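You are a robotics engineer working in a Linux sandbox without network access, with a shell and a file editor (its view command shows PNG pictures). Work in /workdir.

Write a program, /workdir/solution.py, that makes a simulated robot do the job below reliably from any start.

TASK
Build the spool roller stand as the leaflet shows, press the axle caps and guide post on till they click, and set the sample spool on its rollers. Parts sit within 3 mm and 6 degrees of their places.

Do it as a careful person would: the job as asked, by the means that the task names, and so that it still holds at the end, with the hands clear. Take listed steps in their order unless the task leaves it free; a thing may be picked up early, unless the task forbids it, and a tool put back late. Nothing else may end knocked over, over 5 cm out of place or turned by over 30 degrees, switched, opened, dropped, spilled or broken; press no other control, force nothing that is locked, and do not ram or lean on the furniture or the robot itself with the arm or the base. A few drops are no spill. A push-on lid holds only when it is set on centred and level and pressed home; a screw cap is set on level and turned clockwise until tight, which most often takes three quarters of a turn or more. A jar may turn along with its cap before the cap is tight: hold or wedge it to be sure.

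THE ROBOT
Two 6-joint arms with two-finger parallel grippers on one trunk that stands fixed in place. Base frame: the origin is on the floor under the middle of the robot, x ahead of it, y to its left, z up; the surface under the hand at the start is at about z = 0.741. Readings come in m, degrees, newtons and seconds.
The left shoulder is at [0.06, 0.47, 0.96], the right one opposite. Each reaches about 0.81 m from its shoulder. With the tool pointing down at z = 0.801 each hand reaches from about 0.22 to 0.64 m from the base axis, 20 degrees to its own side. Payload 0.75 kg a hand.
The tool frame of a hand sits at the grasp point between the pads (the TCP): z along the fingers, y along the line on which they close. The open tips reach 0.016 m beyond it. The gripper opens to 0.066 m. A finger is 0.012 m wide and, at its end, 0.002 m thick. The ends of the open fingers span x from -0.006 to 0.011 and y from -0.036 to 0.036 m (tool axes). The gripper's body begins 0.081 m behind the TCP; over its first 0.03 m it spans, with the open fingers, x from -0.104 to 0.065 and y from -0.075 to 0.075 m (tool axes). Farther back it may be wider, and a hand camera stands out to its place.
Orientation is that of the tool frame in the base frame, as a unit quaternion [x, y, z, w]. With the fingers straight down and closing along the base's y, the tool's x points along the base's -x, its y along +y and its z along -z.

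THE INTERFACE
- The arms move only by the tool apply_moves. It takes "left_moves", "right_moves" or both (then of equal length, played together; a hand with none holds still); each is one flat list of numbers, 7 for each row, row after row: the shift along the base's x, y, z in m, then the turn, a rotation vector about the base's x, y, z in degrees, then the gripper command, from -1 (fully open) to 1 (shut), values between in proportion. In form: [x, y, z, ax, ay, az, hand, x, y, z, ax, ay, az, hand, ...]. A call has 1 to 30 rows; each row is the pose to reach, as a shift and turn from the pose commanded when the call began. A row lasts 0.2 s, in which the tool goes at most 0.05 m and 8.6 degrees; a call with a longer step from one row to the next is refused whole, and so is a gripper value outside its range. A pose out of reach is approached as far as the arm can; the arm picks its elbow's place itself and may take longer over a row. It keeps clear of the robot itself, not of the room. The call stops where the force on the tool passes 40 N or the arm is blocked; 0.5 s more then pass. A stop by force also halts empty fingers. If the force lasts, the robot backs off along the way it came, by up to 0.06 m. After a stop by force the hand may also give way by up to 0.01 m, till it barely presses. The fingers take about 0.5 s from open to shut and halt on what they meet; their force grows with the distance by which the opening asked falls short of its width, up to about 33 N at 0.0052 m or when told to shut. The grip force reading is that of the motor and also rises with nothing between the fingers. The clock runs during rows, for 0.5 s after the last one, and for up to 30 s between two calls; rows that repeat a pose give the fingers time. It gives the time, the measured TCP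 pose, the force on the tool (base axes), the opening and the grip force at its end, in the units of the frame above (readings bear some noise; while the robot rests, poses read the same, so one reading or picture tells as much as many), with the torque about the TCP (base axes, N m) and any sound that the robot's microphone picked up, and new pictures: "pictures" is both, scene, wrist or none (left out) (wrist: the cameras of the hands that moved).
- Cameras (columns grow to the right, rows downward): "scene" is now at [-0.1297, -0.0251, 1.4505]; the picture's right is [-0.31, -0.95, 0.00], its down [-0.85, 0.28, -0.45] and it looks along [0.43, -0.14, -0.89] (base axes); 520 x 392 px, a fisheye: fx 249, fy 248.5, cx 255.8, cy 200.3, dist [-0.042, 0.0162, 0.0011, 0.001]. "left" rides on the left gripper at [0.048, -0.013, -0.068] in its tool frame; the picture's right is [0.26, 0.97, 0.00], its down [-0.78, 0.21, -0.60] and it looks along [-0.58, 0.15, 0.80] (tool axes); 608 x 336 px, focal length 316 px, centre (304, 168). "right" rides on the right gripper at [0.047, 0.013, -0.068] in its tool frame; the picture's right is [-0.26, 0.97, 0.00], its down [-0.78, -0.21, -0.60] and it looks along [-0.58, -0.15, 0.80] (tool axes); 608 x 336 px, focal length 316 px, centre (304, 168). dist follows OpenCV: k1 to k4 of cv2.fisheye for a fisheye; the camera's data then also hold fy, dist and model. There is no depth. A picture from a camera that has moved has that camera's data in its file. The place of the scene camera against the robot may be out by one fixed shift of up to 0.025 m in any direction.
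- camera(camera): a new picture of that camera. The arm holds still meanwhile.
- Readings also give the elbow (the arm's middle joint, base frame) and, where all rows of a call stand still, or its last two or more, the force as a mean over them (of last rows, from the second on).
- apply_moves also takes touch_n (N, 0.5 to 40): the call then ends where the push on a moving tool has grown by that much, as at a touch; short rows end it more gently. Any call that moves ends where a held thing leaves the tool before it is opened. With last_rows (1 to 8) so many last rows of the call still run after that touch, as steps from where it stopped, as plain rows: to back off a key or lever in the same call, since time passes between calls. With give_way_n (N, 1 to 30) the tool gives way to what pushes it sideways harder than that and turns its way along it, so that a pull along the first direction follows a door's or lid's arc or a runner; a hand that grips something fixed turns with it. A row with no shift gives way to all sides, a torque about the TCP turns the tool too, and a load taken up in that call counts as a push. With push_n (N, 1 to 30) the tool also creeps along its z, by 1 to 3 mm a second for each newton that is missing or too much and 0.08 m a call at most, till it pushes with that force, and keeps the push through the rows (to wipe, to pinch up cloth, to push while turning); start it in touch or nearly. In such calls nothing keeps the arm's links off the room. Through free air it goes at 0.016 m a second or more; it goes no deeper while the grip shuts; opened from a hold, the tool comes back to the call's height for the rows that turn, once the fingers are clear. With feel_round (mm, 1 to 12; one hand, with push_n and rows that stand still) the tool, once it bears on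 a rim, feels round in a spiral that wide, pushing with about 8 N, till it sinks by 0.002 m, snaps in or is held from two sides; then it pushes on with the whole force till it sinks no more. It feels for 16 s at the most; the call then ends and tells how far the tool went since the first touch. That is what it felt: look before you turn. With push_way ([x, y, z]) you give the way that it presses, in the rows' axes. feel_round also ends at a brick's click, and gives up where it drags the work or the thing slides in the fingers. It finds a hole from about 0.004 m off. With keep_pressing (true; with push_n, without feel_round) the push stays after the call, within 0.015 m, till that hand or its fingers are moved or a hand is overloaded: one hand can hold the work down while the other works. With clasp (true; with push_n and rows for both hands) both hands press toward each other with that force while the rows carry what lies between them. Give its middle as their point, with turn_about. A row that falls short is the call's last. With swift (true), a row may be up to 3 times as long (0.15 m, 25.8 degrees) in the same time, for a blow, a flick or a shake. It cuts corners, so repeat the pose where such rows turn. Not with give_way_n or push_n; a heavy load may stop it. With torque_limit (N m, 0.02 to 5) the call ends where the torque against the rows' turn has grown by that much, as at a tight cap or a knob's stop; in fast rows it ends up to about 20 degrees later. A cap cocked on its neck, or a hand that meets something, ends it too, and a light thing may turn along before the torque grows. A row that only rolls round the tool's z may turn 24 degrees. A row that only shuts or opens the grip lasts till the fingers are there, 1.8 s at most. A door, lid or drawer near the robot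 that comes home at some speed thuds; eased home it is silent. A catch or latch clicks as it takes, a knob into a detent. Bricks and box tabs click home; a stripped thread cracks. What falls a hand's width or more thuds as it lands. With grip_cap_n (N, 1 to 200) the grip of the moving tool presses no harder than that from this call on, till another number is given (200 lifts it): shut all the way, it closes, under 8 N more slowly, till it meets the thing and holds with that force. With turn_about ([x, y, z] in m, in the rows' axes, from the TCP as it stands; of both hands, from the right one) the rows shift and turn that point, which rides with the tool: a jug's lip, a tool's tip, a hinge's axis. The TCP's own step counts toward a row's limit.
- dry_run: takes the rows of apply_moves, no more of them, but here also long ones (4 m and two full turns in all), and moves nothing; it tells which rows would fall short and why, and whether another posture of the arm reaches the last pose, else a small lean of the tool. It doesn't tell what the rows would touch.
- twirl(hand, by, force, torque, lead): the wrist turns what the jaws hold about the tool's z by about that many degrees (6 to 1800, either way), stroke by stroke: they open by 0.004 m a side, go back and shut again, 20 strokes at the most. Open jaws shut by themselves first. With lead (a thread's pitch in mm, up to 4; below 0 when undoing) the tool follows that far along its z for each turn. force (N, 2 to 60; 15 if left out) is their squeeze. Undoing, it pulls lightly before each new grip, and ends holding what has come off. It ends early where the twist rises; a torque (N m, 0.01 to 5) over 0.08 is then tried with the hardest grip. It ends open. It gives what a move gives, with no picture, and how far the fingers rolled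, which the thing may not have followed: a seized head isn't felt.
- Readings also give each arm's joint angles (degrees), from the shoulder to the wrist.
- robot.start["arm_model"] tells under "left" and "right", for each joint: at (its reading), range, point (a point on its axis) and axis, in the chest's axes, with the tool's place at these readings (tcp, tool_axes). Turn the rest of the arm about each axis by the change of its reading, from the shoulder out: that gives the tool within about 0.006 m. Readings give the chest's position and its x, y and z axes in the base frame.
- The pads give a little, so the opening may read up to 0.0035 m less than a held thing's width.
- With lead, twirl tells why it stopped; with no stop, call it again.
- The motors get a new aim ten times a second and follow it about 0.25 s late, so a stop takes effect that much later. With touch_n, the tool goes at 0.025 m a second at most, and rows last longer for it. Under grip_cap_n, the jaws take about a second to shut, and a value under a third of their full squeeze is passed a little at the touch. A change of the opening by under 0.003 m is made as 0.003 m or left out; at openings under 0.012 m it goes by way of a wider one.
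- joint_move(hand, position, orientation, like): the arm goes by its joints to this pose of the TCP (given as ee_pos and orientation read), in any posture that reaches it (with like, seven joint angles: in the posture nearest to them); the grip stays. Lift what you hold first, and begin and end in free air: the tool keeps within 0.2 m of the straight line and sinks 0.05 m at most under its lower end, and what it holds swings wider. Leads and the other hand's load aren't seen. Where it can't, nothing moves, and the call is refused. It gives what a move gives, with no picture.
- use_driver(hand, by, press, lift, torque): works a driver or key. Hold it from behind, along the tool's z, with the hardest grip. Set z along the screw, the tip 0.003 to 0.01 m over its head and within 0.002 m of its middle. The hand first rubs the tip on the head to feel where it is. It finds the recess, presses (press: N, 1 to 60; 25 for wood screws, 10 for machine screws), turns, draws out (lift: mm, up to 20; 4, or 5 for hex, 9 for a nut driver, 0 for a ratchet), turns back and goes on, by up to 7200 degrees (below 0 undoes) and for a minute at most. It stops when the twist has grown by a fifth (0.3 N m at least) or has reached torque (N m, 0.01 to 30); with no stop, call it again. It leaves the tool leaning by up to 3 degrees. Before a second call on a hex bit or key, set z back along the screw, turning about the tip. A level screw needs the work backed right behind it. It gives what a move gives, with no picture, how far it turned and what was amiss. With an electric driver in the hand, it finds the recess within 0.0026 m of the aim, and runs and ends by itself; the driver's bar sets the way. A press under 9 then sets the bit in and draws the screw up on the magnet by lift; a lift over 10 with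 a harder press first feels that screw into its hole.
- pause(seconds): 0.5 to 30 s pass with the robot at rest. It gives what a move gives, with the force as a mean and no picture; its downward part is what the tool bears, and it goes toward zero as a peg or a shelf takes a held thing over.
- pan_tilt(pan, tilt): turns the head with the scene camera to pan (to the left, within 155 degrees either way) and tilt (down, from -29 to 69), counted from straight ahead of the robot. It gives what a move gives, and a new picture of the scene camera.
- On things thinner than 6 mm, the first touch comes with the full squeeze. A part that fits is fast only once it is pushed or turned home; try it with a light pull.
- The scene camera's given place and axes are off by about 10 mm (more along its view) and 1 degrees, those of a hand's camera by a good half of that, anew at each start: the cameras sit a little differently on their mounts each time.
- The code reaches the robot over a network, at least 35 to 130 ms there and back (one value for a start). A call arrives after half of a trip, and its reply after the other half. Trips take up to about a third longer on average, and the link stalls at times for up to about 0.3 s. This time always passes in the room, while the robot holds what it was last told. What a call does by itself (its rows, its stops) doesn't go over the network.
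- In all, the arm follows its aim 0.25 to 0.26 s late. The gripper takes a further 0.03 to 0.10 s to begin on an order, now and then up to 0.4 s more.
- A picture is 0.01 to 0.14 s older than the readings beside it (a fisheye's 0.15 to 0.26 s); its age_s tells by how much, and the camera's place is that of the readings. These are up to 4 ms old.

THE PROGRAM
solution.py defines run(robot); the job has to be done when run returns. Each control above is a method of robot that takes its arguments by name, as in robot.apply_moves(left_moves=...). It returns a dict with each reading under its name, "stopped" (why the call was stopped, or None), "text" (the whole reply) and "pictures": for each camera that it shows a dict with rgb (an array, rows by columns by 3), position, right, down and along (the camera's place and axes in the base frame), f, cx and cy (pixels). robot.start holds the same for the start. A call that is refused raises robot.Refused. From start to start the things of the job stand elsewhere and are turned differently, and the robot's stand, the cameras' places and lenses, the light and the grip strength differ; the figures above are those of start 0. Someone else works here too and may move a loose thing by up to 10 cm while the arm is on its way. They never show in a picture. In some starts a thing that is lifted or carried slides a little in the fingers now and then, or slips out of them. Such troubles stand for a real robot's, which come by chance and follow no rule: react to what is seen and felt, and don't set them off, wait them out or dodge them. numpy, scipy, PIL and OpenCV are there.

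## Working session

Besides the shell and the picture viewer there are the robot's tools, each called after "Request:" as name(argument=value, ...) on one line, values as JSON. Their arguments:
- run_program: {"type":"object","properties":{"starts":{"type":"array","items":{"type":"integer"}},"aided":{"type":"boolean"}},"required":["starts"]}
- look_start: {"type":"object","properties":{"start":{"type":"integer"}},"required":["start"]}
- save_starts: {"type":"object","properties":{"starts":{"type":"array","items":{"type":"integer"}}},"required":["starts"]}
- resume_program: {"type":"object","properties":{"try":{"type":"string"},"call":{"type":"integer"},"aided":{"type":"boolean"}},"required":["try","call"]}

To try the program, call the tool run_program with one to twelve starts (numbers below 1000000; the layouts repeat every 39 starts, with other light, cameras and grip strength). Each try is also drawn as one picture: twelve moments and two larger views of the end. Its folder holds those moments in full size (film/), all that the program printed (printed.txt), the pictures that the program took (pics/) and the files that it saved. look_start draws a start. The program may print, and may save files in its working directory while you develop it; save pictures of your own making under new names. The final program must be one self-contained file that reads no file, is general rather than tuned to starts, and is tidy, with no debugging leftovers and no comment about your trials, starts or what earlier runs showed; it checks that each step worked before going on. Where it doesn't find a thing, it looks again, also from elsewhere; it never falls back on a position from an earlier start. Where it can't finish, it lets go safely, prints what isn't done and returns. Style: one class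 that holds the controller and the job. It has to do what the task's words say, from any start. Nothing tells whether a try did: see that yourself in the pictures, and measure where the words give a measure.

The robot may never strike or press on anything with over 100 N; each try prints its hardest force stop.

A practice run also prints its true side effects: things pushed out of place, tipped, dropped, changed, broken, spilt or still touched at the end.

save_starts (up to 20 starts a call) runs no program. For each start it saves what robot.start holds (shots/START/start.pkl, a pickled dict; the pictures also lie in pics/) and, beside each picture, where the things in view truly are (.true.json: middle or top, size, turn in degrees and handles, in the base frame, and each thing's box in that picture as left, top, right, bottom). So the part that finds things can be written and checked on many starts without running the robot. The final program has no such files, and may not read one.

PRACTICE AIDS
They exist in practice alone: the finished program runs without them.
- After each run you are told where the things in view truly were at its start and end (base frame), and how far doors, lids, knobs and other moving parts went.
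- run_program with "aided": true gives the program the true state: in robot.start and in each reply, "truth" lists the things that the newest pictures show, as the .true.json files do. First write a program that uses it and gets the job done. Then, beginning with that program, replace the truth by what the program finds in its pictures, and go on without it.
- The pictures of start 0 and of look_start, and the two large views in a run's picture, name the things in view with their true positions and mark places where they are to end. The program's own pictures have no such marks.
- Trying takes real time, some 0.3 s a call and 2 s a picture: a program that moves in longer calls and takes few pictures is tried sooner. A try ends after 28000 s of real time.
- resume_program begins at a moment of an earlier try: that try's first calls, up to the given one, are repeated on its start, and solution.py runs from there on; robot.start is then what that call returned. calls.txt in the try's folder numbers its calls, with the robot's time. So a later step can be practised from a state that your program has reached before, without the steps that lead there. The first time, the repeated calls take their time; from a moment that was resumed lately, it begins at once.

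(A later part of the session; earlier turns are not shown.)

Request:
resume_program(try="038_start12", call=468, aided=true)

```text
start 12: the program ran to its end; ended at 890 s after 85 calls; force stops 0; side effects: none; picture: runs/050_start12/film.png
truly, at the start (base frame, m): roller stand base middle [0.444, -0.046, 0.757], turned -107.0 degrees; blue bearing middle [0.413, 0.212, 0.764], turned -160.0 degrees; blue bearing middle [0.438, 0.145, 0.764], turned -160.0 degrees; blue bearing middle [0.474, 0.235, 0.764], turned -160.0 degrees; blue bearing middle [0.499, 0.167, 0.764], turned -160.0 degrees; flanged roller middle [0.552, 0.225, 0.766], turned -160.0 degrees; flanged roller middle [0.618, 0.249, 0.766], turned -160.0 degrees; steel axle middle [0.392, -0.245, 0.762], turned -6.0 degrees; steel axle middle [0.445, -0.249, 0.762], turned -6.0 degrees; small sample spool middle [0.553, -0.254, 0.818], turned -4.0 degrees; filament guide post middle [0.284, -0.068, 0.778], turned -107.0 degrees; bearing rack middle [0.524, 0.215, 0.755], turned -70.0 degrees; axle rack middle [0.5, -0.25, 0.754], turned -94.0 degrees; planet gear middle [0.507, -0.426, 0.757], turned -86.0 degrees
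truly, at the end (base frame, m): roller stand base middle [0.438, 0.041, 0.757], turned -90.0 degrees; blue bearing middle [0.499, 0.078, 0.77], turned -60.0 degrees; blue bearing middle [0.498, 0.006, 0.768], turned -8.0 degrees; blue bearing middle [0.417, 0.077, 0.768], turned 1.0 degrees; flanged roller middle [0.498, 0.041, 0.769], turned 4.0 degrees; flanged roller middle [0.418, 0.041, 0.767], turned -180.0 degrees; steel axle middle [0.498, 0.025, 0.769], turned -180.0 degrees; steel axle middle [0.445, -0.249, 0.762], turned -6.0 degrees; small sample spool middle [0.553, -0.254, 0.818], turned -4.0 degrees; filament guide post middle [0.284, -0.068, 0.778], turned -107.0 degrees; bearing rack middle [0.521, 0.214, 0.755], turned -70.0 degrees; axle rack middle [0.5, -0.25, 0.754], turned -94.0 degrees; roller stand leaflet middle [0.786, -0.037, 0.877], turned -97.0 degrees; planet gear middle [0.507, -0.426, 0.757], turned -86.0 degrees
-1 [-0.09  0.57 -0.82]
P0 span 53.7 g18 [-0.  -0.6 -0.3  0.2  0.2 -0. ] B438,41 |35 0 0 t6 |23 0 0 t0
P0 span 49.5 g16 [ 0.3 -0.9  0.   0.2  0.2  0.2] B437,41 |-37 1 1 t-2 |35 1 0 t6 |19 1 1 t-1
P0 span 47.6 g20 [ 0.4 -0.8 -0.1 -0.1  0.3  0.3] B437,41 |-37 1 2 t-7 |35 1 0 t6 |17 1 1 t-1
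P0 span 46.2 g22 [ 0.3 -0.9  0.1  0.2  0.2  0.1] B437,41 |-37 1 2 t-7 |35 1 0 t6 |16 1 1 t-1
P5 span 46.2 g23 [ 0.1 -0.9  0.2  0.2  0.3  0.1] B438,41 |-37 1 2 t-7 |35 0 1 t6 |16 0 1 t-1
P10 span 46.2 g23 [-0.1 -0.8  0.4  0.1 -0.  -0.1] B438,41 |-36 2 2 t-7 |36 -1 1 t6 |17 -0 1 t-1
P15 span 46.2 g21 [-0.9 -0.4 -0.5  0.1  0.3 -0. ] B438,41 |-37 2 2 t-8 |35 -1 1 t6 |1 -0 2 t0 |16 -0 2 t-1
B438,41 |-37 1 2 t-7 |35 0 0 t6 |16 0 1 t-1
EXC RuntimeError('end') ['build:1377', 'mount:1421']
82 calls 11 pics 889.5 s; real 159
```

```bash
cd /workdir && python - <<'E'
s=open('tools/x7b.py').read()
s=s.replace("self.set_fingers(arm, 54); P = 0","self.set_fingers(arm, 54); P = 0; short = 8")
s=s.replace("self.set_fingers(arm, round(arm.width / MM - 8, 1))","self.set_fingers(arm, max(0, round(arm.width / MM - short, 1)))")
s=s.replace("if before - arm.width < .7 * MM: P += 5","if before - arm.width < .7 * MM: P += 5 * (short > 30); short += 4 if short < 16 else 50")
s=s.replace("f'P{P} span","f'P{P} s{short} span").replace("(twist(inv(B @ vice(y, -1, w, 35, span)) @ arm.pose) / U6).round(1)","round(self.reply['right_contact_force'] @ way)")
open('tools/x7b.py','w').write(s)
E
cat tools/xr.py tools/x7b.py > tools/x7.py; python tools/resume.py 025_start12 6 tools/x7.py
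```

```text
025_start12 call 338
```

Request:
resume_program(try="038_start12", call=468, aided=true)

```text
start 12: the program ran to its end; ended at 914 s after 94 calls; force stops 0; side effects: none; picture: runs/051_start12/film.png
truly, at the start (base frame, m): roller stand base middle [0.444, -0.046, 0.757], turned -107.0 degrees; blue bearing middle [0.413, 0.212, 0.764], turned -160.0 degrees; blue bearing middle [0.438, 0.145, 0.764], turned -160.0 degrees; blue bearing middle [0.474, 0.235, 0.764], turned -160.0 degrees; blue bearing middle [0.499, 0.167, 0.764], turned -160.0 degrees; flanged roller middle [0.552, 0.225, 0.766], turned -160.0 degrees; flanged roller middle [0.618, 0.249, 0.766], turned -160.0 degrees; steel axle middle [0.392, -0.245, 0.762], turned -6.0 degrees; steel axle middle [0.445, -0.249, 0.762], turned -6.0 degrees; small sample spool middle [0.553, -0.254, 0.818], turned -4.0 degrees; filament guide post middle [0.284, -0.068, 0.778], turned -107.0 degrees; bearing rack middle [0.524, 0.215, 0.755], turned -70.0 degrees; axle rack middle [0.5, -0.25, 0.754], turned -94.0 degrees; planet gear middle [0.507, -0.426, 0.757], turned -86.0 degrees
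truly, at the end (base frame, m): roller stand base middle [0.437, 0.042, 0.757], turned -90.0 degrees; blue bearing middle [0.499, 0.08, 0.772], turned -46.0 degrees; blue bearing middle [0.497, 0.007, 0.768], turned -8.0 degrees; blue bearing middle [0.417, 0.078, 0.768], turned 0.0 degrees; flanged roller middle [0.498, 0.042, 0.77], turned 8.0 degrees; flanged roller middle [0.417, 0.042, 0.767], turned -180.0 degrees; steel axle middle [0.498, 0.028, 0.769], turned -179.0 degrees; steel axle middle [0.445, -0.249, 0.762], turned -6.0 degrees; small sample spool middle [0.553, -0.254, 0.818], turned -4.0 degrees; filament guide post middle [0.284, -0.068, 0.778], turned -107.0 degrees; bearing rack middle [0.521, 0.214, 0.755], turned -70.0 degrees; axle rack middle [0.5, -0.25, 0.754], turned -94.0 degrees; roller stand leaflet middle [0.786, -0.037, 0.877], turned -97.0 degrees; planet gear middle [0.507, -0.426, 0.757], turned -86.0 degrees
-1 [-0.09  0.57 -0.82]
P0 s8 span 53.9 g19 11 B438,41 |35 0 1 t6 |1 1 2 t1 |24 0 1 t-1
P0 s8 span 50.9 g16 -3 B438,41 |-37 0 1 t-6 |35 0 1 t6 |1 1 2 t1 |20 0 1 t-1
P0 s8 span 47.6 g16 9 B438,41 |-37 1 3 t-8 |35 0 1 t6 |1 1 2 t1 |17 1 2 t-2
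P0 s8 span 46.4 g23 11 B438,41 |-37 1 3 t-8 |35 0 1 t5 |1 1 2 t1 |16 1 2 t-2
P0 s12 span 46.4 g23 -3 B438,41 |-38 1 3 t-8 |35 1 1 t6 |0 1 2 t1 |16 1 2 t-2
P0 s12 span 45.5 g34 4 B438,41 |-38 2 3 t-8 |35 1 1 t6 |0 1 2 t1 |15 1 2 t-2
P0 s16 span 45.1 g33 -3 B438,41 |-38 2 3 t-9 |35 1 1 t6 |0 1 2 t1 |15 1 2 t-2
P0 s66 span 44.6 g33 -2 B438,41 |-38 2 3 t-9 |35 1 1 t6 |0 1 2 t2 |14 1 2 t-2
P5 s116 span 44.4 g32 2 B438,41 |-38 2 4 t-10 |35 1 1 t6 |0 1 3 t2 |14 1 2 t-2
P10 s166 span 44.4 g32 11 B438,41 |-38 2 4 t-10 |34 1 1 t6 |0 1 3 t2 |14 1 2 t-2
P15 s216 span 44.1 g30 16 B438,42 |-37 3 4 t-12 |36 0 2 t6 |2 1 3 t2 |15 1 2 t-2
B437,42 |-38 2 4 t-11 |35 0 0 t5 |0 1 2 t3 |14 1 1 t-3
EXC RuntimeError('end') ['build:1377', 'mount:1421']
91 calls 15 pics 913.8 s; real 204
```

```bash
cd /workdir && python - <<'E'
s=open('tools/x7b.py').read()
s=s.replace("y + s * 4, 23]), np.array([25.15, y + s * 12.5, 23])","y + s * 4, 22]), np.array([25.15, y + s * 12.0, 18.5])").replace(", 35,",", 42,")
s=s.replace("T = B @ vice(y, -1, w, 42, 56)","T = B @ vice(y, -1, w, 42, 57)").replace("self.set_fingers(arm, 65)","self.set_fingers(arm, 62)")
open('tools/x7b.py','w').write(s)
E
cat tools/xr.py tools/x7b.py > tools/x7.py; python tools/resume.py 025_start12 6 tools/x7.py; python -c "
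exec(open('solution.py').read())
for w in 1,-1:
  T=vice(60,-1,w,42,57); P=apply(T,finger_shape(62).points); print(T[:3,2], distance(BASE.shape,P).min()/MM, distance(ROLLER.shape,apply(inv(at(0,60,23)),P)).min()/MM)"
```

```text
025_start12 call 338
[-0.11  0.66 -0.74] 1.864437 1.6409717
[-0.11  0.66 -0.74] 1.8744822 1.6309246
```

Request:
resume_program(try="038_start12", call=468, aided=true)

```text
start 12: the program ran to its end; ended at 929 s after 108 calls; force stops 0; side effects: none; picture: runs/052_start12/film.png
truly, at the start (base frame, m): roller stand base middle [0.444, -0.046, 0.757], turned -107.0 degrees; blue bearing middle [0.413, 0.212, 0.764], turned -160.0 degrees; blue bearing middle [0.438, 0.145, 0.764], turned -160.0 degrees; blue bearing middle [0.474, 0.235, 0.764], turned -160.0 degrees; blue bearing middle [0.499, 0.167, 0.764], turned -160.0 degrees; flanged roller middle [0.552, 0.225, 0.766], turned -160.0 degrees; flanged roller middle [0.618, 0.249, 0.766], turned -160.0 degrees; steel axle middle [0.392, -0.245, 0.762], turned -6.0 degrees; steel axle middle [0.445, -0.249, 0.762], turned -6.0 degrees; small sample spool middle [0.553, -0.254, 0.818], turned -4.0 degrees; filament guide post middle [0.284, -0.068, 0.778], turned -107.0 degrees; bearing rack middle [0.524, 0.215, 0.755], turned -70.0 degrees; axle rack middle [0.5, -0.25, 0.754], turned -94.0 degrees; planet gear middle [0.507, -0.426, 0.757], turned -86.0 degrees
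truly, at the end (base frame, m): roller stand base middle [0.438, 0.041, 0.757], turned -89.0 degrees; blue bearing middle [0.503, 0.081, 0.776], turned -134.0 degrees; blue bearing middle [0.499, 0.006, 0.768], turned 8.0 degrees; blue bearing middle [0.418, 0.077, 0.768], turned 2.0 degrees; flanged roller middle [0.501, 0.043, 0.772], turned 5.0 degrees; flanged roller middle [0.418, 0.041, 0.767], turned -179.0 degrees; steel axle middle [0.5, 0.029, 0.771], turned -178.0 degrees; steel axle middle [0.445, -0.249, 0.762], turned -6.0 degrees; small sample spool middle [0.553, -0.254, 0.818], turned -4.0 degrees; filament guide post middle [0.284, -0.068, 0.778], turned -107.0 degrees; bearing rack middle [0.521, 0.214, 0.755], turned -70.0 degrees; axle rack middle [0.5, -0.25, 0.754], turned -94.0 degrees; roller stand leaflet middle [0.786, -0.037, 0.877], turned -97.0 degrees; planet gear middle [0.507, -0.426, 0.757], turned -86.0 degrees
-1 [-0.11  0.66 -0.74]
P0 s8 span 53.2 g16 4 B438,41 |35 0 0 t6 |22 0 0 t0
P0 s8 span 49.1 g16 -6 B438,41 |35 0 0 t6 |19 0 1 t-1
P0 s8 span 47.9 g19 9 B438,41 |-37 0 2 t-7 |35 0 0 t6 |18 0 1 t-1
P0 s8 span 46.4 g17 -3 B438,41 |-37 2 3 t-7 |36 -1 0 t5 |1 1 1 t2 |17 1 1 t-2
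P0 s8 span 43.2 g27 13 B438,41 |-37 3 3 t-8 |35 -1 0 t5 |0 1 2 t2 |16 1 1 t-2
P0 s12 span 42.3 g26 2 B438,41 |-37 3 3 t-9 |35 0 1 t5 |-1 1 2 t2 |15 1 1 t-3
P0 s12 span 41.0 g33 2 B439,41 |-37 2 4 t-10 |36 -1 1 t4 |0 1 2 t3 |14 -0 2 t-3
P0 s16 span 40.4 g33 -3 B439,41 |-38 2 4 t-13 |36 -1 1 t4 |0 1 2 t3 |14 1 2 t-3
P0 s66 span 39.7 g31 -4 B439,41 |-38 3 6 t-12 |36 -1 1 t4 |0 1 3 t4 |13 1 3 t-4
P5 s116 span 39.2 g29 3 B439,41 |-38 4 7 t-12 |36 -0 1 t3 |0 2 4 t5 |13 1 3 t-5
P10 s166 span 39.0 g28 14 B439,41 |-38 5 8 t-12 |36 -1 1 t2 |0 2 4 t5 |12 1 4 t-5
P15 s216 span 38.7 g27 17 B439,41 |-39 5 9 t-12 |35 -1 2 t2 |0 2 5 t5 |12 2 4 t-6
B438,41 |-39 6 8 t-6 |36 0 0 t-4 |-1 3 4 t6 |13 2 3 t-6
EXC RuntimeError('end') ['build:1377', 'mount:1421']
105 calls 16 pics 928.8 s; real 248
```

```bash
cd /workdir && python - <<'E'
s=open('tools/x7b.py').read()
s=s.replace("y + s * 4, 22]), np.array([25.15, y + s * 12.0, 18.5])","y + s * 4, 23.5]), np.array([25.15, y + s * 12.1, 22])").replace(", 42,",", 33,")
s=s.replace("self.release(arm, Record(opening=28)); helper.push = -Z * 18; self.drive(helper, helper.q, False); stay = helper.q",
"""self.release(arm, Record(opening=28)); self.release(helper, Record(opening=42)); self.set_fingers(helper, 8)
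    g = min(pinches((-39.5, y, 34.2), Y, 8, [-36], spare=0), key=lambda g: g.tool[0, 0])
    self.travel(helper, self.base.pose @ g.tool @ BACK_OFF); self.recheck(self.base, self.look(helper)); H = self.base.pose @ g.tool
    self.glide(helper, pose(Z * .004) @ H, within=.7 * MM); self.glide(helper, pose(-Z * .0005) @ H, free=False); stay = helper.q
    for d in 6, 12, 18: helper.push = -Z * d; self.drive(helper, stay, False)
    print('helper', (gap(H, helper.pose) / U6).round(1), helper.width)""")
open('tools/x7b.py','w').write(s)
E
cat tools/xr.py tools/x7b.py > tools/x7.py; python tools/resume.py 025_start12 6 tools/x7.py
```

```text
025_start12 call 338
```

Request:
resume_program(try="038_start12", call=468, aided=true)

```text
start 12: the program ran to its end; ended at 937 s after 125 calls; force stops 0; side effects: none; picture: runs/053_start12/film.png
truly, at the start (base frame, m): roller stand base middle [0.444, -0.046, 0.757], turned -107.0 degrees; blue bearing middle [0.413, 0.212, 0.764], turned -160.0 degrees; blue bearing middle [0.438, 0.145, 0.764], turned -160.0 degrees; blue bearing middle [0.474, 0.235, 0.764], turned -160.0 degrees; blue bearing middle [0.499, 0.167, 0.764], turned -160.0 degrees; flanged roller middle [0.552, 0.225, 0.766], turned -160.0 degrees; flanged roller middle [0.618, 0.249, 0.766], turned -160.0 degrees; steel axle middle [0.392, -0.245, 0.762], turned -6.0 degrees; steel axle middle [0.445, -0.249, 0.762], turned -6.0 degrees; small sample spool middle [0.553, -0.254, 0.818], turned -4.0 degrees; filament guide post middle [0.284, -0.068, 0.778], turned -107.0 degrees; bearing rack middle [0.524, 0.215, 0.755], turned -70.0 degrees; axle rack middle [0.5, -0.25, 0.754], turned -94.0 degrees; planet gear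 middle [0.507, -0.426, 0.757], turned -86.0 degrees
truly, at the end (base frame, m): roller stand base middle [0.437, 0.024, 0.757], turned -91.0 degrees; blue bearing middle [0.502, 0.062, 0.774], turned -87.0 degrees; blue bearing middle [0.485, -0.009, 0.784], turned -29.0 degrees; blue bearing middle [0.418, 0.06, 0.768], turned -1.0 degrees; flanged roller middle [0.493, 0.023, 0.78], turned -29.0 degrees; flanged roller middle [0.417, 0.025, 0.767], turned 179.0 degrees; steel axle middle [0.49, 0.012, 0.781], turned 161.0 degrees; steel axle middle [0.445, -0.249, 0.762], turned -6.0 degrees; small sample spool middle [0.553, -0.254, 0.818], turned -4.0 degrees; black axle cap middle [0.333, 0.035, 0.753], turned 94.0 degrees; filament guide post middle [0.284, -0.068, 0.778], turned -107.0 degrees; bearing rack middle [0.521, 0.214, 0.755], turned -70.0 degrees; axle rack middle [0.5, -0.25, 0.754], turned -94.0 degrees; roller stand leaflet middle [0.786, -0.037, 0.877], turned -97.0 degrees; planet gear middle [0.507, -0.426, 0.757], turned -86.0 degrees
helper [ 0.1  1.2 -2.6  0.3 -0.2 -0.2] 0.009
-1 [-0.08  0.54 -0.84]
P0 s8 span 53.7 g18 10 B438,40 |34 0 0 t6 |23 0 0 t-1
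P0 s8 span 50.0 g16 3 B438,41 |36 -1 1 t6 |20 1 1 t-1
P0 s8 span 47.9 g19 3 B437,41 |-37 2 2 t-3 |35 0 1 t7 |17 1 1 t-1
P0 s8 span 46.7 g29 -2 B437,41 |-37 2 2 t-9 |35 0 1 t7 |17 1 1 t-1
P0 s12 span 46.2 g28 4 B437,41 |-38 2 2 t-10 |35 0 1 t7 |1 1 2 t1 |16 1 2 t-1
P0 s16 span 46.0 g27 -4 B437,41 |-38 2 3 t-10 |35 0 1 t6 |1 1 2 t1 |16 1 2 t-1
P0 s66 span 45.7 g33 2 B437,41 |-38 2 3 t-11 |35 0 2 t6 |1 1 2 t2 |15 1 2 t-2
P5 s116 span 44.6 g33 12 B438,41 |-39 1 4 t-14 |34 -1 2 t7 |0 0 3 t2 |14 -0 3 t-2
P10 s166 span 44.4 g33 7 B437,42 |-38 1 4 t-16 |35 -0 2 t7 |1 1 3 t2 |15 1 3 t-2
P15 s216 span 43.9 g33 6 B436,44 |-38 1 5 t-18 |36 -0 3 t7 |2 -0 4 t2 |14 1 3 t-2
B437,24 |-39 4 6 t-24 |32 -11 16 t15 |0 -4 12 t-7 |11 -7 13 t7
EXC RuntimeError('end') ['build:1377', 'mount:1426']
122 calls 15 pics 936.7 s; real 225
```

```bash
cd /workdir && ls runs/053_start12/pics | tail -16 | tr '\n' ' '; python - <<'E'
from PIL import Image; import glob
f=sorted(glob.glob('runs/053_start12/pics/*.png')); g=sorted(glob.glob('runs/051_start12/pics/*.png'))
ims=[f[-14],f[-5],g[-3],g[-1]]
W=Image.new('RGB',(1216,672))
for i,p in enumerate(ims): W.paste(Image.open(p),(608*(i%2),336*(i//2)))
W.save('v/a.png')
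E
```

```text
595_left.json 595_left.png 600_left.json 600_left.png 605_left.json 605_left.png 610_left.json 610_left.png 616_left.json 616_left.png 617_right.json 617_right.png 645_left.json 645_left.png 646_right.json 646_right.png 
```

View /workdir/v/a.png

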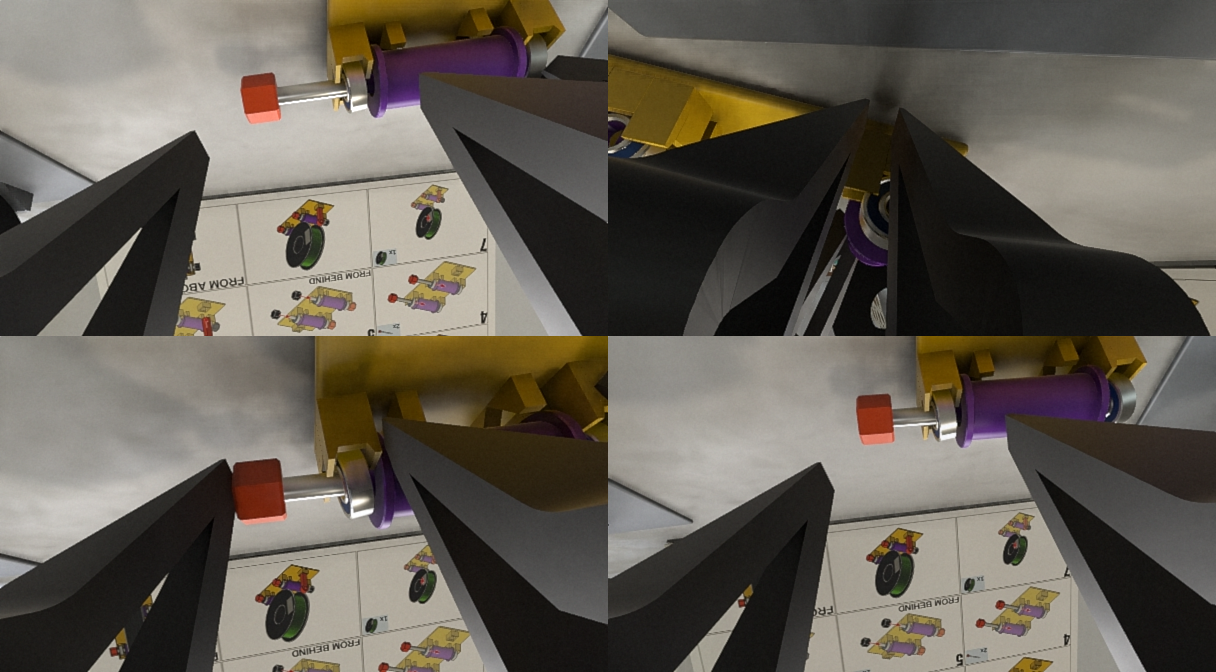

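```bash
cd /workdir && tail -2 runs/046_start12/calls.txt | cut -c1-100; cat > tools/x8b.py <<'E'
def vice(y, s, w, lean, span):
    E1, E2 = np.array([25.15 + span, y + s * 4, 24.5]), np.array([25.15, y + s * 12.3, 22]); c = unit(E1 - E2)
    T = frame((E1 + E2) / 2 * MM, apply(pose(turn=c * -s * lean * DEG), -Z), w * c)
    return T @ pose(-FINGERTIPS + 5 * MM * X * np.sign(T[1, 0] * s))
def mount(self, n):
    arm, helper = self.arms['right'], self.arms['left']; self.read(self.reply); arm.opening, helper.opening = 0, 0; y = 60
    self.anchor(helper); self.anchor(arm); self.parts[6].pose = self.base.pose @ at(18, 60, 24); self.parts[6].on = self.base
    self.glide(arm, pose(self.base.pose[:3, 0] * .006) @ arm.pose, free=False)
    self.release(arm, Record(opening=0)); helper.push = -Z * 18; self.drive(helper, helper.q, False); stay = helper.q; w = -1
    self.set_fingers(arm, 55); self.travel(arm, self.base.pose @ vice(y, -1, w, 33, 50) @ BACK_OFF)
    self.recheck(self.base, self.look(arm)); B = self.base.pose; way = B[:3, 0]; T = B @ vice(y, -1, w, 33, 50); print(rel(self, y))
    self.glide(arm, T @ pose(-Z * .012), within=MM); self.glide(arm, T, stride=5 * MM, within=.7 * MM)
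    P = 0; short = 5
    for k in range(14):
        before = arm.width
        self.set_fingers(arm, max(0, round(min(49, arm.width / MM) - short, 1)))
        if before - arm.width < .7 * MM: P += 5 * (short > 30); short += 4 if short < 12 else 50
        self.look(arm); print(f'P{P} s{short} w {arm.width/MM:.1f} g{self.reply["right_grip_force"]:.0f}', rel(self, y))
        if P > 15: break
        if P:
            arm.push = -way * P; helper.push = -Z * 18 + way * P * .5; self.drive(helper, stay, False)
            self.drive(arm, inverse('right', pose(way * (arm.width - .050) / 2) @ T), False)
    raise RuntimeError('end')
Builder.mount = mount
E
cat tools/xr.py tools/x8b.py > tools/x8.py; python tools/resume.py 025_start12 6 tools/x8.py
```

```text
515 835.1 s apply_moves
516 835.9 s joint_move
025_start12 call 338
```

Request:
resume_program(try="046_start12", call=516, aided=true)

```text
start 12: the program ran to its end; ended at 899 s after 49 calls; force stops 0; side effects: rs base is still touched; rs roller is still touched; rs axle is still touched; picture: runs/054_start12/film.png
truly, at the start (base frame, m): roller stand base middle [0.444, -0.046, 0.757], turned -107.0 degrees; blue bearing middle [0.413, 0.212, 0.764], turned -160.0 degrees; blue bearing middle [0.438, 0.145, 0.764], turned -160.0 degrees; blue bearing middle [0.474, 0.235, 0.764], turned -160.0 degrees; blue bearing middle [0.499, 0.167, 0.764], turned -160.0 degrees; flanged roller middle [0.552, 0.225, 0.766], turned -160.0 degrees; flanged roller middle [0.618, 0.249, 0.766], turned -160.0 degrees; steel axle middle [0.392, -0.245, 0.762], turned -6.0 degrees; steel axle middle [0.445, -0.249, 0.762], turned -6.0 degrees; small sample spool middle [0.553, -0.254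, 0.818], turned -4.0 degrees; filament guide post middle [0.284, -0.068, 0.778], turned -107.0 degrees; bearing rack middle [0.524, 0.215, 0.755], turned -70.0 degrees; axle rack middle [0.5, -0.25, 0.754], turned -94.0 degrees; planet gear middle [0.507, -0.426, 0.757], turned -86.0 degrees
truly, at the end (base frame, m): roller stand base middle [0.438, 0.041, 0.757], turned -90.0 degrees; blue bearing middle [0.498, 0.079, 0.77], turned -32.0 degrees; blue bearing middle [0.498, 0.007, 0.769], turned -8.0 degrees; flanged roller middle [0.498, 0.041, 0.769], turned 1.0 degrees; flanged roller middle [0.418, 0.042, 0.767], turned -179.0 degrees; steel axle middle [0.498, 0.027, 0.769], turned 180.0 degrees; steel axle middle [0.445, -0.249, 0.762], turned -6.0 degrees; small sample spool middle [0.553, -0.254, 0.818], turned -4.0 degrees; filament guide post middle [0.284, -0.068, 0.778], turned -107.0 degrees; bearing rack middle [0.521, 0.214, 0.755], turned -70.0 degrees; axle rack middle [0.5, -0.25, 0.754], turned -94.0 degrees; roller stand leaflet middle [0.786, -0.037, 0.877], turned -97.0 degrees
B438,42 |-37 -1 0 t-6 |35 0 0 t6 |18 0 0 t0
P0 s5 w 47.6 g12 B437,41 |-37 0 1 t-5 |35 1 0 t5 |17 1 0 t-1
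P0 s9 w 47.6 g13 B437,41 |-37 1 1 t-5 |35 1 0 t5 |17 1 0 t-1
P0 s9 w 46.2 g28 B437,41 |-37 1 1 t-6 |35 1 0 t6 |16 1 1 t-1
P0 s13 w 46.0 g28 B437,41 |-37 1 1 t-6 |35 1 0 t6 |16 1 1 t-1
P0 s63 w 46.0 g28 B437,41 |-37 1 1 t-6 |35 1 0 t6 |16 1 1 t-1
P5 s113 w 46.0 g28 B437,41 |-38 1 1 t-7 |35 1 0 t6 |16 1 1 t-1
P10 s163 w 45.8 g27 B437,41 |-38 1 1 t-7 |35 1 1 t6 |16 1 1 t-1
P15 s213 w 45.8 g26 B438,41 |-38 0 1 t-7 |35 0 1 t6 |15 0 1 t-1
P20 s263 w 43.9 g33 B438,41 |-38 0 2 t-7 |34 0 1 t6 |14 0 1 t-1
EXC RuntimeError('end') ['build:1377', 'mount:1419']
46 calls 10 pics 898.5 s; real 115
```

```bash
cd /workdir && ls -la v | head -60; cat NOTES* 2>/dev/null | head -5
```

```text
total 1356
drwxr-xr-x 2 agent agent    4096 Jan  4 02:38 .
drwxr-xr-x 9 agent agent    4096 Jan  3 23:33 ..
-rw-r--r-- 1 agent agent 1035004 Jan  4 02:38 a.png
-rw-r--r-- 1 agent agent  342549 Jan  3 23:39 b.png
```

```bash
cd /workdir && ls runs | head -24 | tr '\n' ' '; for d in runs/00[1-4]*; do echo $d $(ls $d/pics/*.png | wc -l); done; python - <<'E'
from PIL import Image; import glob
f=sorted(glob.glob('runs/00[1-2]*/pics/*.png')); print(len(f))
f=f[:24]
W=Image.new('RGB',(6*152,4*84))
for i,p in enumerate(f): W.paste(Image.open(p).resize((152,84)),(152*(i%6),84*(i//6)))
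W.save('v/a.png'); print([p.split('/')[1][:3]+p.split('/')[-1][:5] for p in f])
E
```

```text
003_start4 004_start4 005_start4 006_start21 008_start176 009_start176 010_start7 011_start31 011_start36 011_start7 012_start31 012_start46 012_start7 013_start7 014_start1 014_start2 014_start3 015_start1 015_start2 016_start2 016_start4 017_start2 018_start12 018_start24 runs/003_start4 3
runs/004_start4 10
0
[]
```

View /workdir/v/a.png

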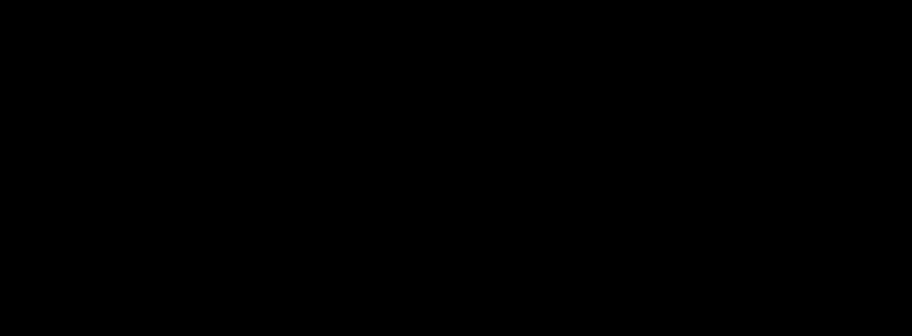

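```bash
cd /workdir && ls; python - <<'E'
from PIL import Image; import glob
f=sorted(glob.glob('runs/00[3-4]*/pics/*.png'))
W=Image.new('RGB',(7*122,2*68))
for i,p in enumerate(f): W.paste(Image.open(p).resize((122,68)),(122*(i%7),68*(i//7)))
W.save('v/a.png'); print([p.split('/')[1][:3]+p.split('/')[-1][:5] for p in f])
E
```

```text
build.sh
pics
runs
shots
solution.py
src
start0
tools
v
['003000_l', '003000_r', '003000_s', '004000_l', '004000_r', '004000_s', '004001_s', '004004_r', '004006_r', '004010_r', '004012_r', '004015_r', '004018_r']
```

View /workdir/v/a.png

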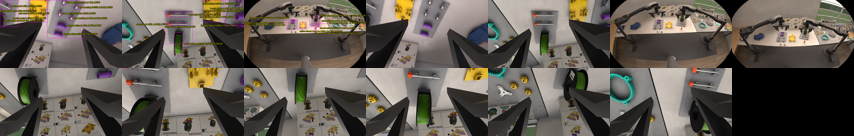

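```bash
cd /workdir && cat > tools/x9b.py <<'E'
def mount(self, n):
    arm, helper = self.arms['right'], self.arms['left']; self.read(self.reply); arm.opening, helper.opening = 0, 0; y = 60
    for h in arm, helper: self.aim_at(h, (h.q - h.offset))
    self.anchor(arm); self.anchor(helper); self.parts[6].pose = self.base.pose @ at(25, 60, 24); self.parts[6].on = self.base
    B = self.base.pose; way = B[:3, 0]; stay = helper.q; A = B @ at(25, 60, 24); G = inv(A) @ arm.pose
    def where(): return apply(inv(B) @ arm.pose @ inv(G), [.05, 0, 0])[0] / MM - 50
    def go(F, U):
        arm.push = way * F; self.drive(arm, inverse('right', B @ at(where() + 50, 60, 24.5) @ U @ at(-50) @ G), False)
    helper.push = -Z * 18 - way * 4; self.drive(helper, stay, False)
    for F in 3, 6, 9, 11, 11, 11: go(F, at())
    self.look(helper); print('still', round(where(), 1), rel(self, y))
    for name, U in ('z', lambda s: at(z=s * 1 + 1, turn=Y * -.7 * (s + 1))), ('y', lambda s: at(y=s * 1.2, turn=Z * s * .8)), ('tw', lambda s: at(turn=X * 12 * s)):
        for k in range(2):
            for s in .5, 1, .5, 0, -.5, -1, -.5, 0: go(11, U(s))
            self.look(helper); print(name, round(where(), 1), rel(self, y))
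    self.release(arm, Record(opening=28)); self.release(helper, Record(opening=42)); self.park(helper); self.set_fingers(arm, 66)
    eye = np.array([.56, -.03, .93]); best = None
    for s in 1, -1:
        T = frame(eye, np.array([.786, -.037, .877]) - eye, s * Z) @ inv(arm.mount)
        if np.isfinite(strain('right', T)): self.fence = []; self.travel(arm, T); self.look(arm)
    raise RuntimeError('end')
Builder.mount = mount
E
cat tools/xr.py tools/x9b.py > tools/x9.py; python tools/resume.py 025_start12 6 tools/x9.py
```

```text
025_start12 call 338
```

Request:
resume_program(try="038_start12", call=468, aided=true)

```text
start 12: the program ran to its end; ended at 896 s after 112 calls; force stops 0; side effects: none; picture: runs/055_start12/film.png
truly, at the start (base frame, m): roller stand base middle [0.444, -0.046, 0.757], turned -107.0 degrees; blue bearing middle [0.413, 0.212, 0.764], turned -160.0 degrees; blue bearing middle [0.438, 0.145, 0.764], turned -160.0 degrees; blue bearing middle [0.474, 0.235, 0.764], turned -160.0 degrees; blue bearing middle [0.499, 0.167, 0.764], turned -160.0 degrees; flanged roller middle [0.552, 0.225, 0.766], turned -160.0 degrees; flanged roller middle [0.618, 0.249, 0.766], turned -160.0 degrees; steel axle middle [0.392, -0.245, 0.762], turned -6.0 degrees; steel axle middle [0.445, -0.249, 0.762], turned -6.0 degrees; small sample spool middle [0.553, -0.254, 0.818], turned -4.0 degrees; filament guide post middle [0.284, -0.068, 0.778], turned -107.0 degrees; bearing rack middle [0.524, 0.215, 0.755], turned -70.0 degrees; axle rack middle [0.5, -0.25, 0.754], turned -94.0 degrees; planet gear middle [0.507, -0.426, 0.757], turned -86.0 degrees
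truly, at the end (base frame, m): roller stand base middle [0.437, 0.041, 0.757], turned -90.0 degrees; blue bearing middle [0.497, 0.077, 0.768], turned 0.0 degrees; blue bearing middle [0.508, -0.257, 0.755], turned 1.0 degrees; flanged roller middle [0.685, 0.034, 0.759], turned -7.0 degrees; flanged roller middle [0.417, 0.041, 0.767], turned -180.0 degrees; steel axle middle [0.507, -0.25, 0.754], turned 180.0 degrees; steel axle middle [0.463, -0.346, 0.762], turned 5.0 degrees; small sample spool middle [0.573, -0.355, 0.82], turned 95.0 degrees; filament guide post middle [0.284, -0.068, 0.778], turned -107.0 degrees; axle rack middle [0.518, -0.339, 0.754], turned -85.0 degrees; ring gear middle [0.4, -0.526, 0.756], turned -93.0 degrees; blue t-shirt middle [0.529, 0.604, 0.766], its own corners (two of the hem, then the upper outer ends) [[0.478, 0.583, 0.747], [0.534, 0.609, 0.746], [0.559, 0.54, 0.745], [0.492, 0.721, 0.746]], the middle of its top edge [0.577, 0.636, 0.746], 22% lying open; bearing rack middle [0.521, 0.214, 0.755], turned -70.0 degrees; roller stand leaflet middle [0.786, -0.037, 0.877], turned -97.0 degrees
still 26.7 B437,41 |36 1 1 t-6 |27 1 1 t0
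z 27.5 B437,41 |36 0 2 t-6 |27 0 1 t0
z 28.4 B437,41 |37 0 2 t-7 |28 0 2 t0
y 30.9 B437,41 |37 0 3 t-8 |1 0 2 t0 |29 0 3 t0
y 31.2 B437,41 |37 0 3 t-8 |1 0 2 t0 |29 0 3 t0
tw 34.7 B437,41 |39 0 9 t-15 |2 -1 12 t5 |32 0 10 t-5
tw 296.6 B437,41
EXC RuntimeError('end') ['build:1377', 'mount:1417']
109 calls 7 pics 895.5 s; real 155
```

```bash
cd /workdir && ls runs/055_start12/pics | tail -4; python - <<'E'
exec(open('solution.py').read()); exec(open('tools/st.py').read())
b=state('025_start12',6); arm=b.arms['right']; best=[]
for eye in product((.5,.54,.58),(-.15,-.08,0),(.9,.95,1.0)):
  for r in range(0,360,30):
    T=frame(eye,np.array([.786,-.037,.877])-eye,Z)@at(turn=Z*r)@inv(arm.mount); best.append((float(strain('right',T)),eye,r))
_print(sorted(best)[:6])
E
```

```text
588_left.json
588_left.png
605_left.json
605_left.png
[(0.3443030374333669, (0.5, -0.15, 1.0), 0), (0.4538492486835107, (0.5, -0.15, 1.0), 30), (0.4785917922790819, (0.54, -0.15, 0.95), 0), (0.48344043921860996, (0.5, -0.15, 0.95), 0), (0.5692031504019743, (0.5, -0.15, 1.0), 330), (0.5733283638057415, (0.5, -0.08, 1.0), 30)]
```

```bash
cd /workdir && cat > /tmp/lf.py <<'E'

def build(self):
    arm = self.arms['right']
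    for h in self.arms.values(): self.anchor(h); self.park(h)
    for eye, p in ((.55, -.12, .95), (.786, -.037, .84)), ((.62, -.19, .93), (.77, -.14, .84)):
        T = frame(eye, np.array(p) - eye, Z) @ inv(arm.mount); print(strain('right', T))
        self.drive(arm, inverse('right', T)); self.look(arm)
Builder.build = build
E
./build.sh /tmp/lf.py
```

```text
(no output)
```

Request:
run_program(starts=[12])

```text
start 12: the program ran to its end; ended at 18 s after 11 calls; force stops 0; side effects: none; picture: runs/056_start12/film.png
truly, at the start (base frame, m): roller stand base middle [0.444, -0.046, 0.757], turned -107.0 degrees; blue bearing middle [0.413, 0.212, 0.764], turned -160.0 degrees; blue bearing middle [0.438, 0.145, 0.764], turned -160.0 degrees; blue bearing middle [0.474, 0.235, 0.764], turned -160.0 degrees; blue bearing middle [0.499, 0.167, 0.764], turned -160.0 degrees; flanged roller middle [0.552, 0.225, 0.766], turned -160.0 degrees; flanged roller middle [0.618, 0.249, 0.766], turned -160.0 degrees; steel axle middle [0.392, -0.245, 0.762], turned -6.0 degrees; steel axle middle [0.445, -0.249, 0.762], turned -6.0 degrees; small sample spool middle [0.553, -0.254, 0.818], turned -4.0 degrees; filament guide post middle [0.284, -0.068, 0.778], turned -107.0 degrees; bearing rack middle [0.524, 0.215, 0.755], turned -70.0 degrees; axle rack middle [0.5, -0.25, 0.754], turned -94.0 degrees; planet gear middle [0.507, -0.426, 0.757], turned -86.0 degrees
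truly, at the end (base frame, m): roller stand base middle [0.444, -0.046, 0.757], turned -107.0 degrees; blue bearing middle [0.413, 0.212, 0.764], turned -160.0 degrees; blue bearing middle [0.438, 0.145, 0.764], turned -160.0 degrees; blue bearing middle [0.474, 0.235, 0.764], turned -160.0 degrees; blue bearing middle [0.499, 0.167, 0.764], turned -160.0 degrees; flanged roller middle [0.552, 0.225, 0.766], turned -160.0 degrees; flanged roller middle [0.618, 0.249, 0.766], turned -160.0 degrees; steel axle middle [0.392, -0.245, 0.762], turned -6.0 degrees; steel axle middle [0.445, -0.249, 0.762], turned -6.0 degrees; small sample spool middle [0.553, -0.254, 0.818], turned -4.0 degrees; filament guide post middle [0.284, -0.068, 0.778], turned -107.0 degrees; roller stand leaflet middle [0.786, -0.037, 0.877], turned -97.0 degrees; axle rack middle [0.5, -0.25, 0.754], turned -94.0 degrees; planet gear middle [0.586, -0.446, 0.757], turned -79.0 degrees; planet gear middle [0.507, -0.426, 0.757], turned -86.0 degrees; planet gear middle [0.528, -0.503, 0.757], turned -93.0 degrees
3.0275611490238745
inf
11 calls 2 pics 17.6 s; real 9
```

```bash
cd /workdir && python - <<'E'
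from PIL import Image; import glob
f=sorted(glob.glob('runs/056*/pics/*.png'))
Image.open(f[-2]).resize((1216,672),Image.LANCZOS).save('v/a.png')
E
```

```text
(no output)
```

View /workdir/v/a.png

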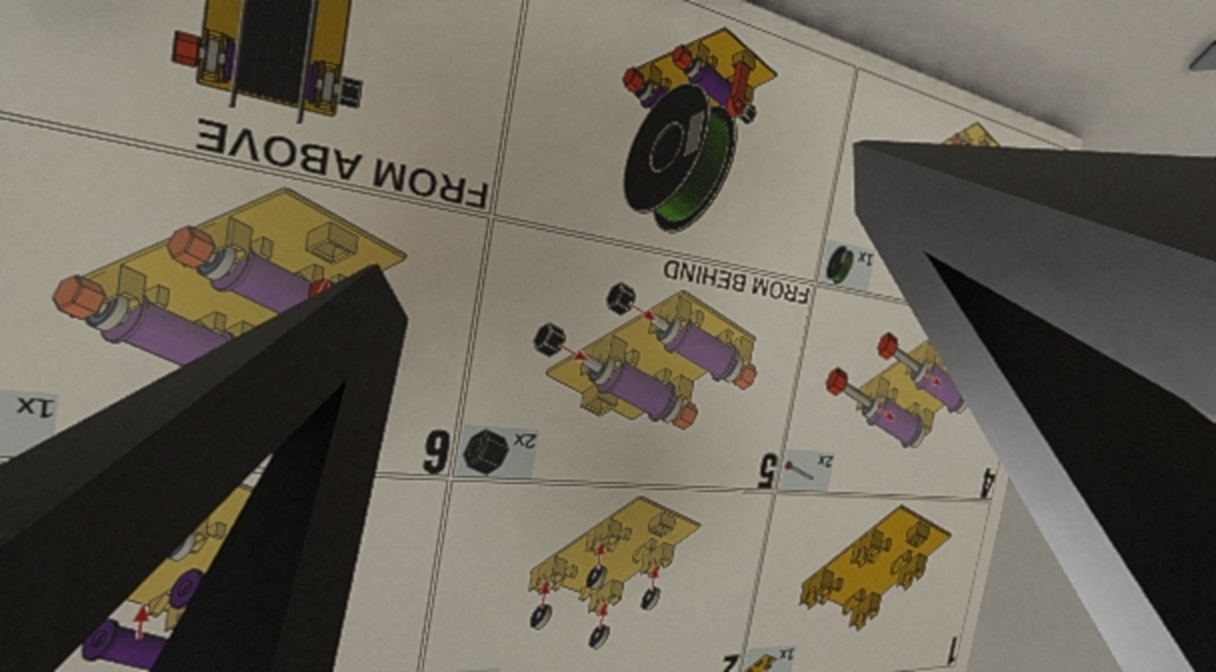

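```bash
cd /workdir && cat > tools/x9b.py <<'E'
def mount(self, n):
    arm, helper = self.arms['right'], self.arms['left']; self.read(self.reply); arm.opening, helper.opening = 0, 0; y = 60
    for h in arm, helper: self.aim_at(h, (h.q - h.offset))
    self.anchor(arm); self.anchor(helper); self.parts[6].pose = self.base.pose @ at(25, 60, 24); self.parts[6].on = self.base
    B = self.base.pose; way = B[:3, 0]; stay = helper.q; A = B @ at(25, 60, 25) ; G = inv(A) @ arm.pose
    def where(): return apply(inv(B) @ arm.pose @ inv(G), [.05, 0, 0]) / MM - [50, 60, 24]
    def go(F, U):
        arm.push = -way * F; self.drive(arm, inverse('right', B @ at(max(0, where()[0]) + 50, 60, 25) @ U @ at(-50) @ G), False)
    helper.push = -Z * 18 + way * 5; self.drive(helper, stay, False)
    for F in 3, 6, 9, 11, 11, 11: go(F, at())
    self.look(helper); print('still', where().round(1), rel(self, y))
    for F in 11, 11, 14, 17, 17, 17:
        for s in .33, .67, 1, .67, .33, 0, -.33, -.67, -1, -.67, -.33, 0: go(F, at(turn=X * 10 * s))
        self.look(helper); print(F, where().round(1), rel(self, y))
    raise RuntimeError('end')
Builder.mount = mount
E
cat tools/xr.py tools/x9b.py > tools/x9.py; python tools/resume.py 025_start12 6 tools/x9.py
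```

```text
025_start12 call 338
```

Request:
resume_program(try="038_start12", call=468, aided=true)

```text
start 12: the program ran to its end; ended at 925 s after 152 calls; force stops 0; side effects: rs base is still touched; rs bearing is still touched; rs axle is still touched; picture: runs/057_start12/film.png
truly, at the start (base frame, m): roller stand base middle [0.444, -0.046, 0.757], turned -107.0 degrees; blue bearing middle [0.413, 0.212, 0.764], turned -160.0 degrees; blue bearing middle [0.438, 0.145, 0.764], turned -160.0 degrees; blue bearing middle [0.474, 0.235, 0.764], turned -160.0 degrees; blue bearing middle [0.499, 0.167, 0.764], turned -160.0 degrees; flanged roller middle [0.552, 0.225, 0.766], turned -160.0 degrees; flanged roller middle [0.618, 0.249, 0.766], turned -160.0 degrees; steel axle middle [0.392, -0.245, 0.762], turned -6.0 degrees; steel axle middle [0.445, -0.249, 0.762], turned -6.0 degrees; small sample spool middle [0.553, -0.254, 0.818], turned -4.0 degrees; filament guide post middle [0.284, -0.068, 0.778], turned -107.0 degrees; bearing rack middle [0.524, 0.215, 0.755], turned -70.0 degrees; axle rack middle [0.5, -0.25, 0.754], turned -94.0 degrees; planet gear middle [0.507, -0.426, 0.757], turned -86.0 degrees
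truly, at the end (base frame, m): roller stand base middle [0.439, 0.047, 0.757], turned -90.0 degrees; blue bearing middle [0.497, 0.085, 0.773], turned -51.0 degrees; blue bearing middle [0.496, 0.013, 0.774], turned -3.0 degrees; flanged roller middle [0.497, 0.048, 0.773], turned -3.0 degrees; flanged roller middle [0.419, 0.047, 0.767], turned -180.0 degrees; steel axle middle [0.496, 0.032, 0.774], turned 179.0 degrees; steel axle middle [0.445, -0.249, 0.762], turned -6.0 degrees; small sample spool middle [0.553, -0.254, 0.818], turned -4.0 degrees; filament guide post middle [0.284, -0.068, 0.778], turned -107.0 degrees; bearing rack middle [0.521, 0.214, 0.755], turned -70.0 degrees; axle rack middle [0.5, -0.25, 0.754], turned -94.0 degrees; roller stand leaflet middle [0.786, -0.037, 0.877], turned -97.0 degrees
still [24.5  0.3  1.6] B437,41 |35 1 1 t6 |25 1 1 t0
11 [19.5 -0.4  2.9] B438,42 |35 -1 1 t6 |23 -1 1 t0
11 [16.3 -0.2  2.8] B438,42 |-37 -1 0 t-5 |35 -1 2 t6 |21 -1 2 t-1
14 [11.2 -0.1  2.8] B438,43 |-37 0 2 t-7 |35 -1 2 t6 |18 -1 2 t-1
17 [-2.6 -1.1  5. ] B438,45 |-37 0 3 t-7 |35 0 2 t5 |-1 0 2 t1 |17 0 2 t-1
17 [-8.8 -2.8 10.1] B438,47 |-38 0 4 t-15 |34 -2 7 t10 |0 -1 5 t-1 |16 -2 6 t1
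17 [-9.2 -2.9  9.6] B439,47 |-38 -2 5 t-14 |34 -3 6 t9 |-1 -2 5 t-1 |15 -3 6 t1
EXC RuntimeError('end') ['build:1377', 'mount:1411']
149 calls 7 pics 925.4 s; real 258
```

```bash
cd /workdir && ./build.sh && cat > /tmp/q2.py <<'E'
exec(open('solution.py').read()); import pickle
def dist(A,a,B,b):
    out=[]
    for s,T in hand_bodies(A,a):
        for o,U in hand_bodies(B,b):
            out.append(min(distance(s,apply(inv(T)@U,o.points)).min(),distance(o,apply(inv(U)@T,s.points)).min())/MM)
    return np.round(out)
for run in '049','046':
    L=pickle.load(open(f'runs/{run}_start12/log.pkl','rb')); aim={}; w={}; act={}; n0=0; rows=[]
    for d in L['drv']:
        aim[d[1]]=forward(d[1],d[8]); act[d[1]]=forward(d[1],d[5]); w[d[1]]=round(d[11]*1000); ref=[c[2][:30] for c in L['calls'][n0:d[0]] if isinstance(c[2],str)]; n0=d[0]
        if len(aim)==2 and d[1]=='right' and norm(d[7])>11: rows.append((round(norm(d[7]),1),dist(aim['left'],w['left'],aim['right'],w['right']),dist(act['left'],w['left'],aim['right'],w['right']).min(),'R'*len(ref),d[10].round(0) if hasattr(d[10],'round') else np.round(d[10])))
    for r in rows[-20::2] if run=='049' else rows: _print(*r)
E
python /tmp/q2.py
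```

```text
15.9 [44. 24. 18.  6.] 26.0  [ -7. -24.   4.]
16.4 [39. 19. 19.  2.] 22.0  [ -1. -20.   4.]
17.5 [32. 22. 15. -6.] 22.0  [ -2. -23.   4.]
16.2 [27. 20. 13. -8.] 15.0  [ -6. -25.   5.]
14.1 [ 24.  20.  12. -10.] 11.0  [ -7. -26.   6.]
15.1 [18. 19. 14. -7.] 13.0  [  0. -17.   4.]
14.8 [14. 22. 12. -9.] 9.0  [ -5. -26.   4.]
14.7 [ 11.  24.   7. -11.] 6.0  [ -8. -29.   6.]
17.1 [  5.  21.   2. -15.] 7.0  [  1. -15.   4.]
18.8 [ -4.  16.  -6. -15.] 11.0 RR [  2. -15.   7.]
12.0 [54. 72. 26. 20.] 23.0  [ -1. -15.  -3.]
15.0 [38. 61. 17.  3.] 17.0  [  0. -15.   0.]
18.0 [29. 54.  7. -8.] 7.0  [  5. -14.   1.]
18.0 [ 25.  51.  10. -12.] 2.0  [-10. -27.   2.]
21.0 [18. 53. -9. -2.] 11.0  [  6. -18.  -4.]
```

```bash
cd /workdir && cat > tools/x8b.py <<'E'
def vice(y, s, w, lean, span):
    E1, E2 = np.array([14 + span, y + s * 4, 24.5]), np.array([14, y + s * 11, 16]); c = unit(E1 - E2)
    T = frame((E1 + E2) / 2 * MM, apply(pose(turn=c * -s * lean * DEG), unit(c * c[2] - Z)), w * c)
    return T @ pose(-FINGERTIPS + 5 * MM * X * np.sign(T[1, 0] * s))
def mount(self, n):
    arm, helper = self.arms['right'], self.arms['left']; self.read(self.reply); arm.opening, helper.opening = 0, 0; y = 60
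    self.anchor(helper); self.anchor(arm); self.parts[6].pose = self.base.pose @ at(18, 60, 24); self.parts[6].on = self.base
    self.glide(arm, pose(self.base.pose[:3, 0] * .006) @ arm.pose, free=False)
    self.release(arm, Record(opening=0)); helper.push = -Z * 18; self.drive(helper, helper.q, False); stay = helper.q; w = -1
    V = lambda span: self.base.pose @ vice(y, -1, w, 40, span)
    self.set_fingers(arm, 66); self.travel(arm, V(60) @ BACK_OFF)
    self.recheck(self.base, self.look(arm)); B = self.base.pose; way = B[:3, 0]; T = V(60); print(rel(self, y))
    self.glide(arm, T @ pose(-Z * .018), within=MM); self.glide(arm, T, stride=5 * MM, within=.7 * MM)
    P = 0
    for k in range(18):
        before = arm.width
        if k: self.set_fingers(arm, round(arm.width / MM - 3, 1))
        self.set_fingers(arm, round(min(61, arm.width / MM) - 12, 1))
        span = np.sqrt((arm.width / MM + 2) ** 2 - 121); T = V(span)
        self.look(arm); print(f'P{P} span {span:.1f} g{self.reply["right_grip_force"]:.0f}', (B[:3, :3].T @ gap(T, arm.pose).reshape(2, 3).T).T.ravel() / U6 if k % 3 == 0 else '', rel(self, y))
        if before - arm.width < .5 * MM: P += 5
        if P > 20 or span < 44: break
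        arm.push = -way * P; helper.push = -Z * 22 + way * P * .4; self.drive(helper, stay, False)
        self.drive(arm, inverse('right', V(span - 1)), False)
    raise RuntimeError('end')
Builder.mount = mount
E
cat tools/xr.py tools/x8b.py > tools/x8.py; python tools/resume.py 025_start12 6 tools/x8.py; python -c "
exec(open('solution.py').read())
for w in 1,-1:
  T=vice(60,-1,w,40,60); P=apply(T,finger_shape(66).points); print(T[:3,2], distance(BASE.shape,P).min()/MM, distance(ROLLER.shape,apply(inv(at(0,60,23)),P)).min()/MM)"
```

```text
025_start12 call 338
[ 0.03  0.65 -0.76] 1.6778073 1.5573165
[ 0.03  0.65 -0.76] 1.7010065 1.482102
```

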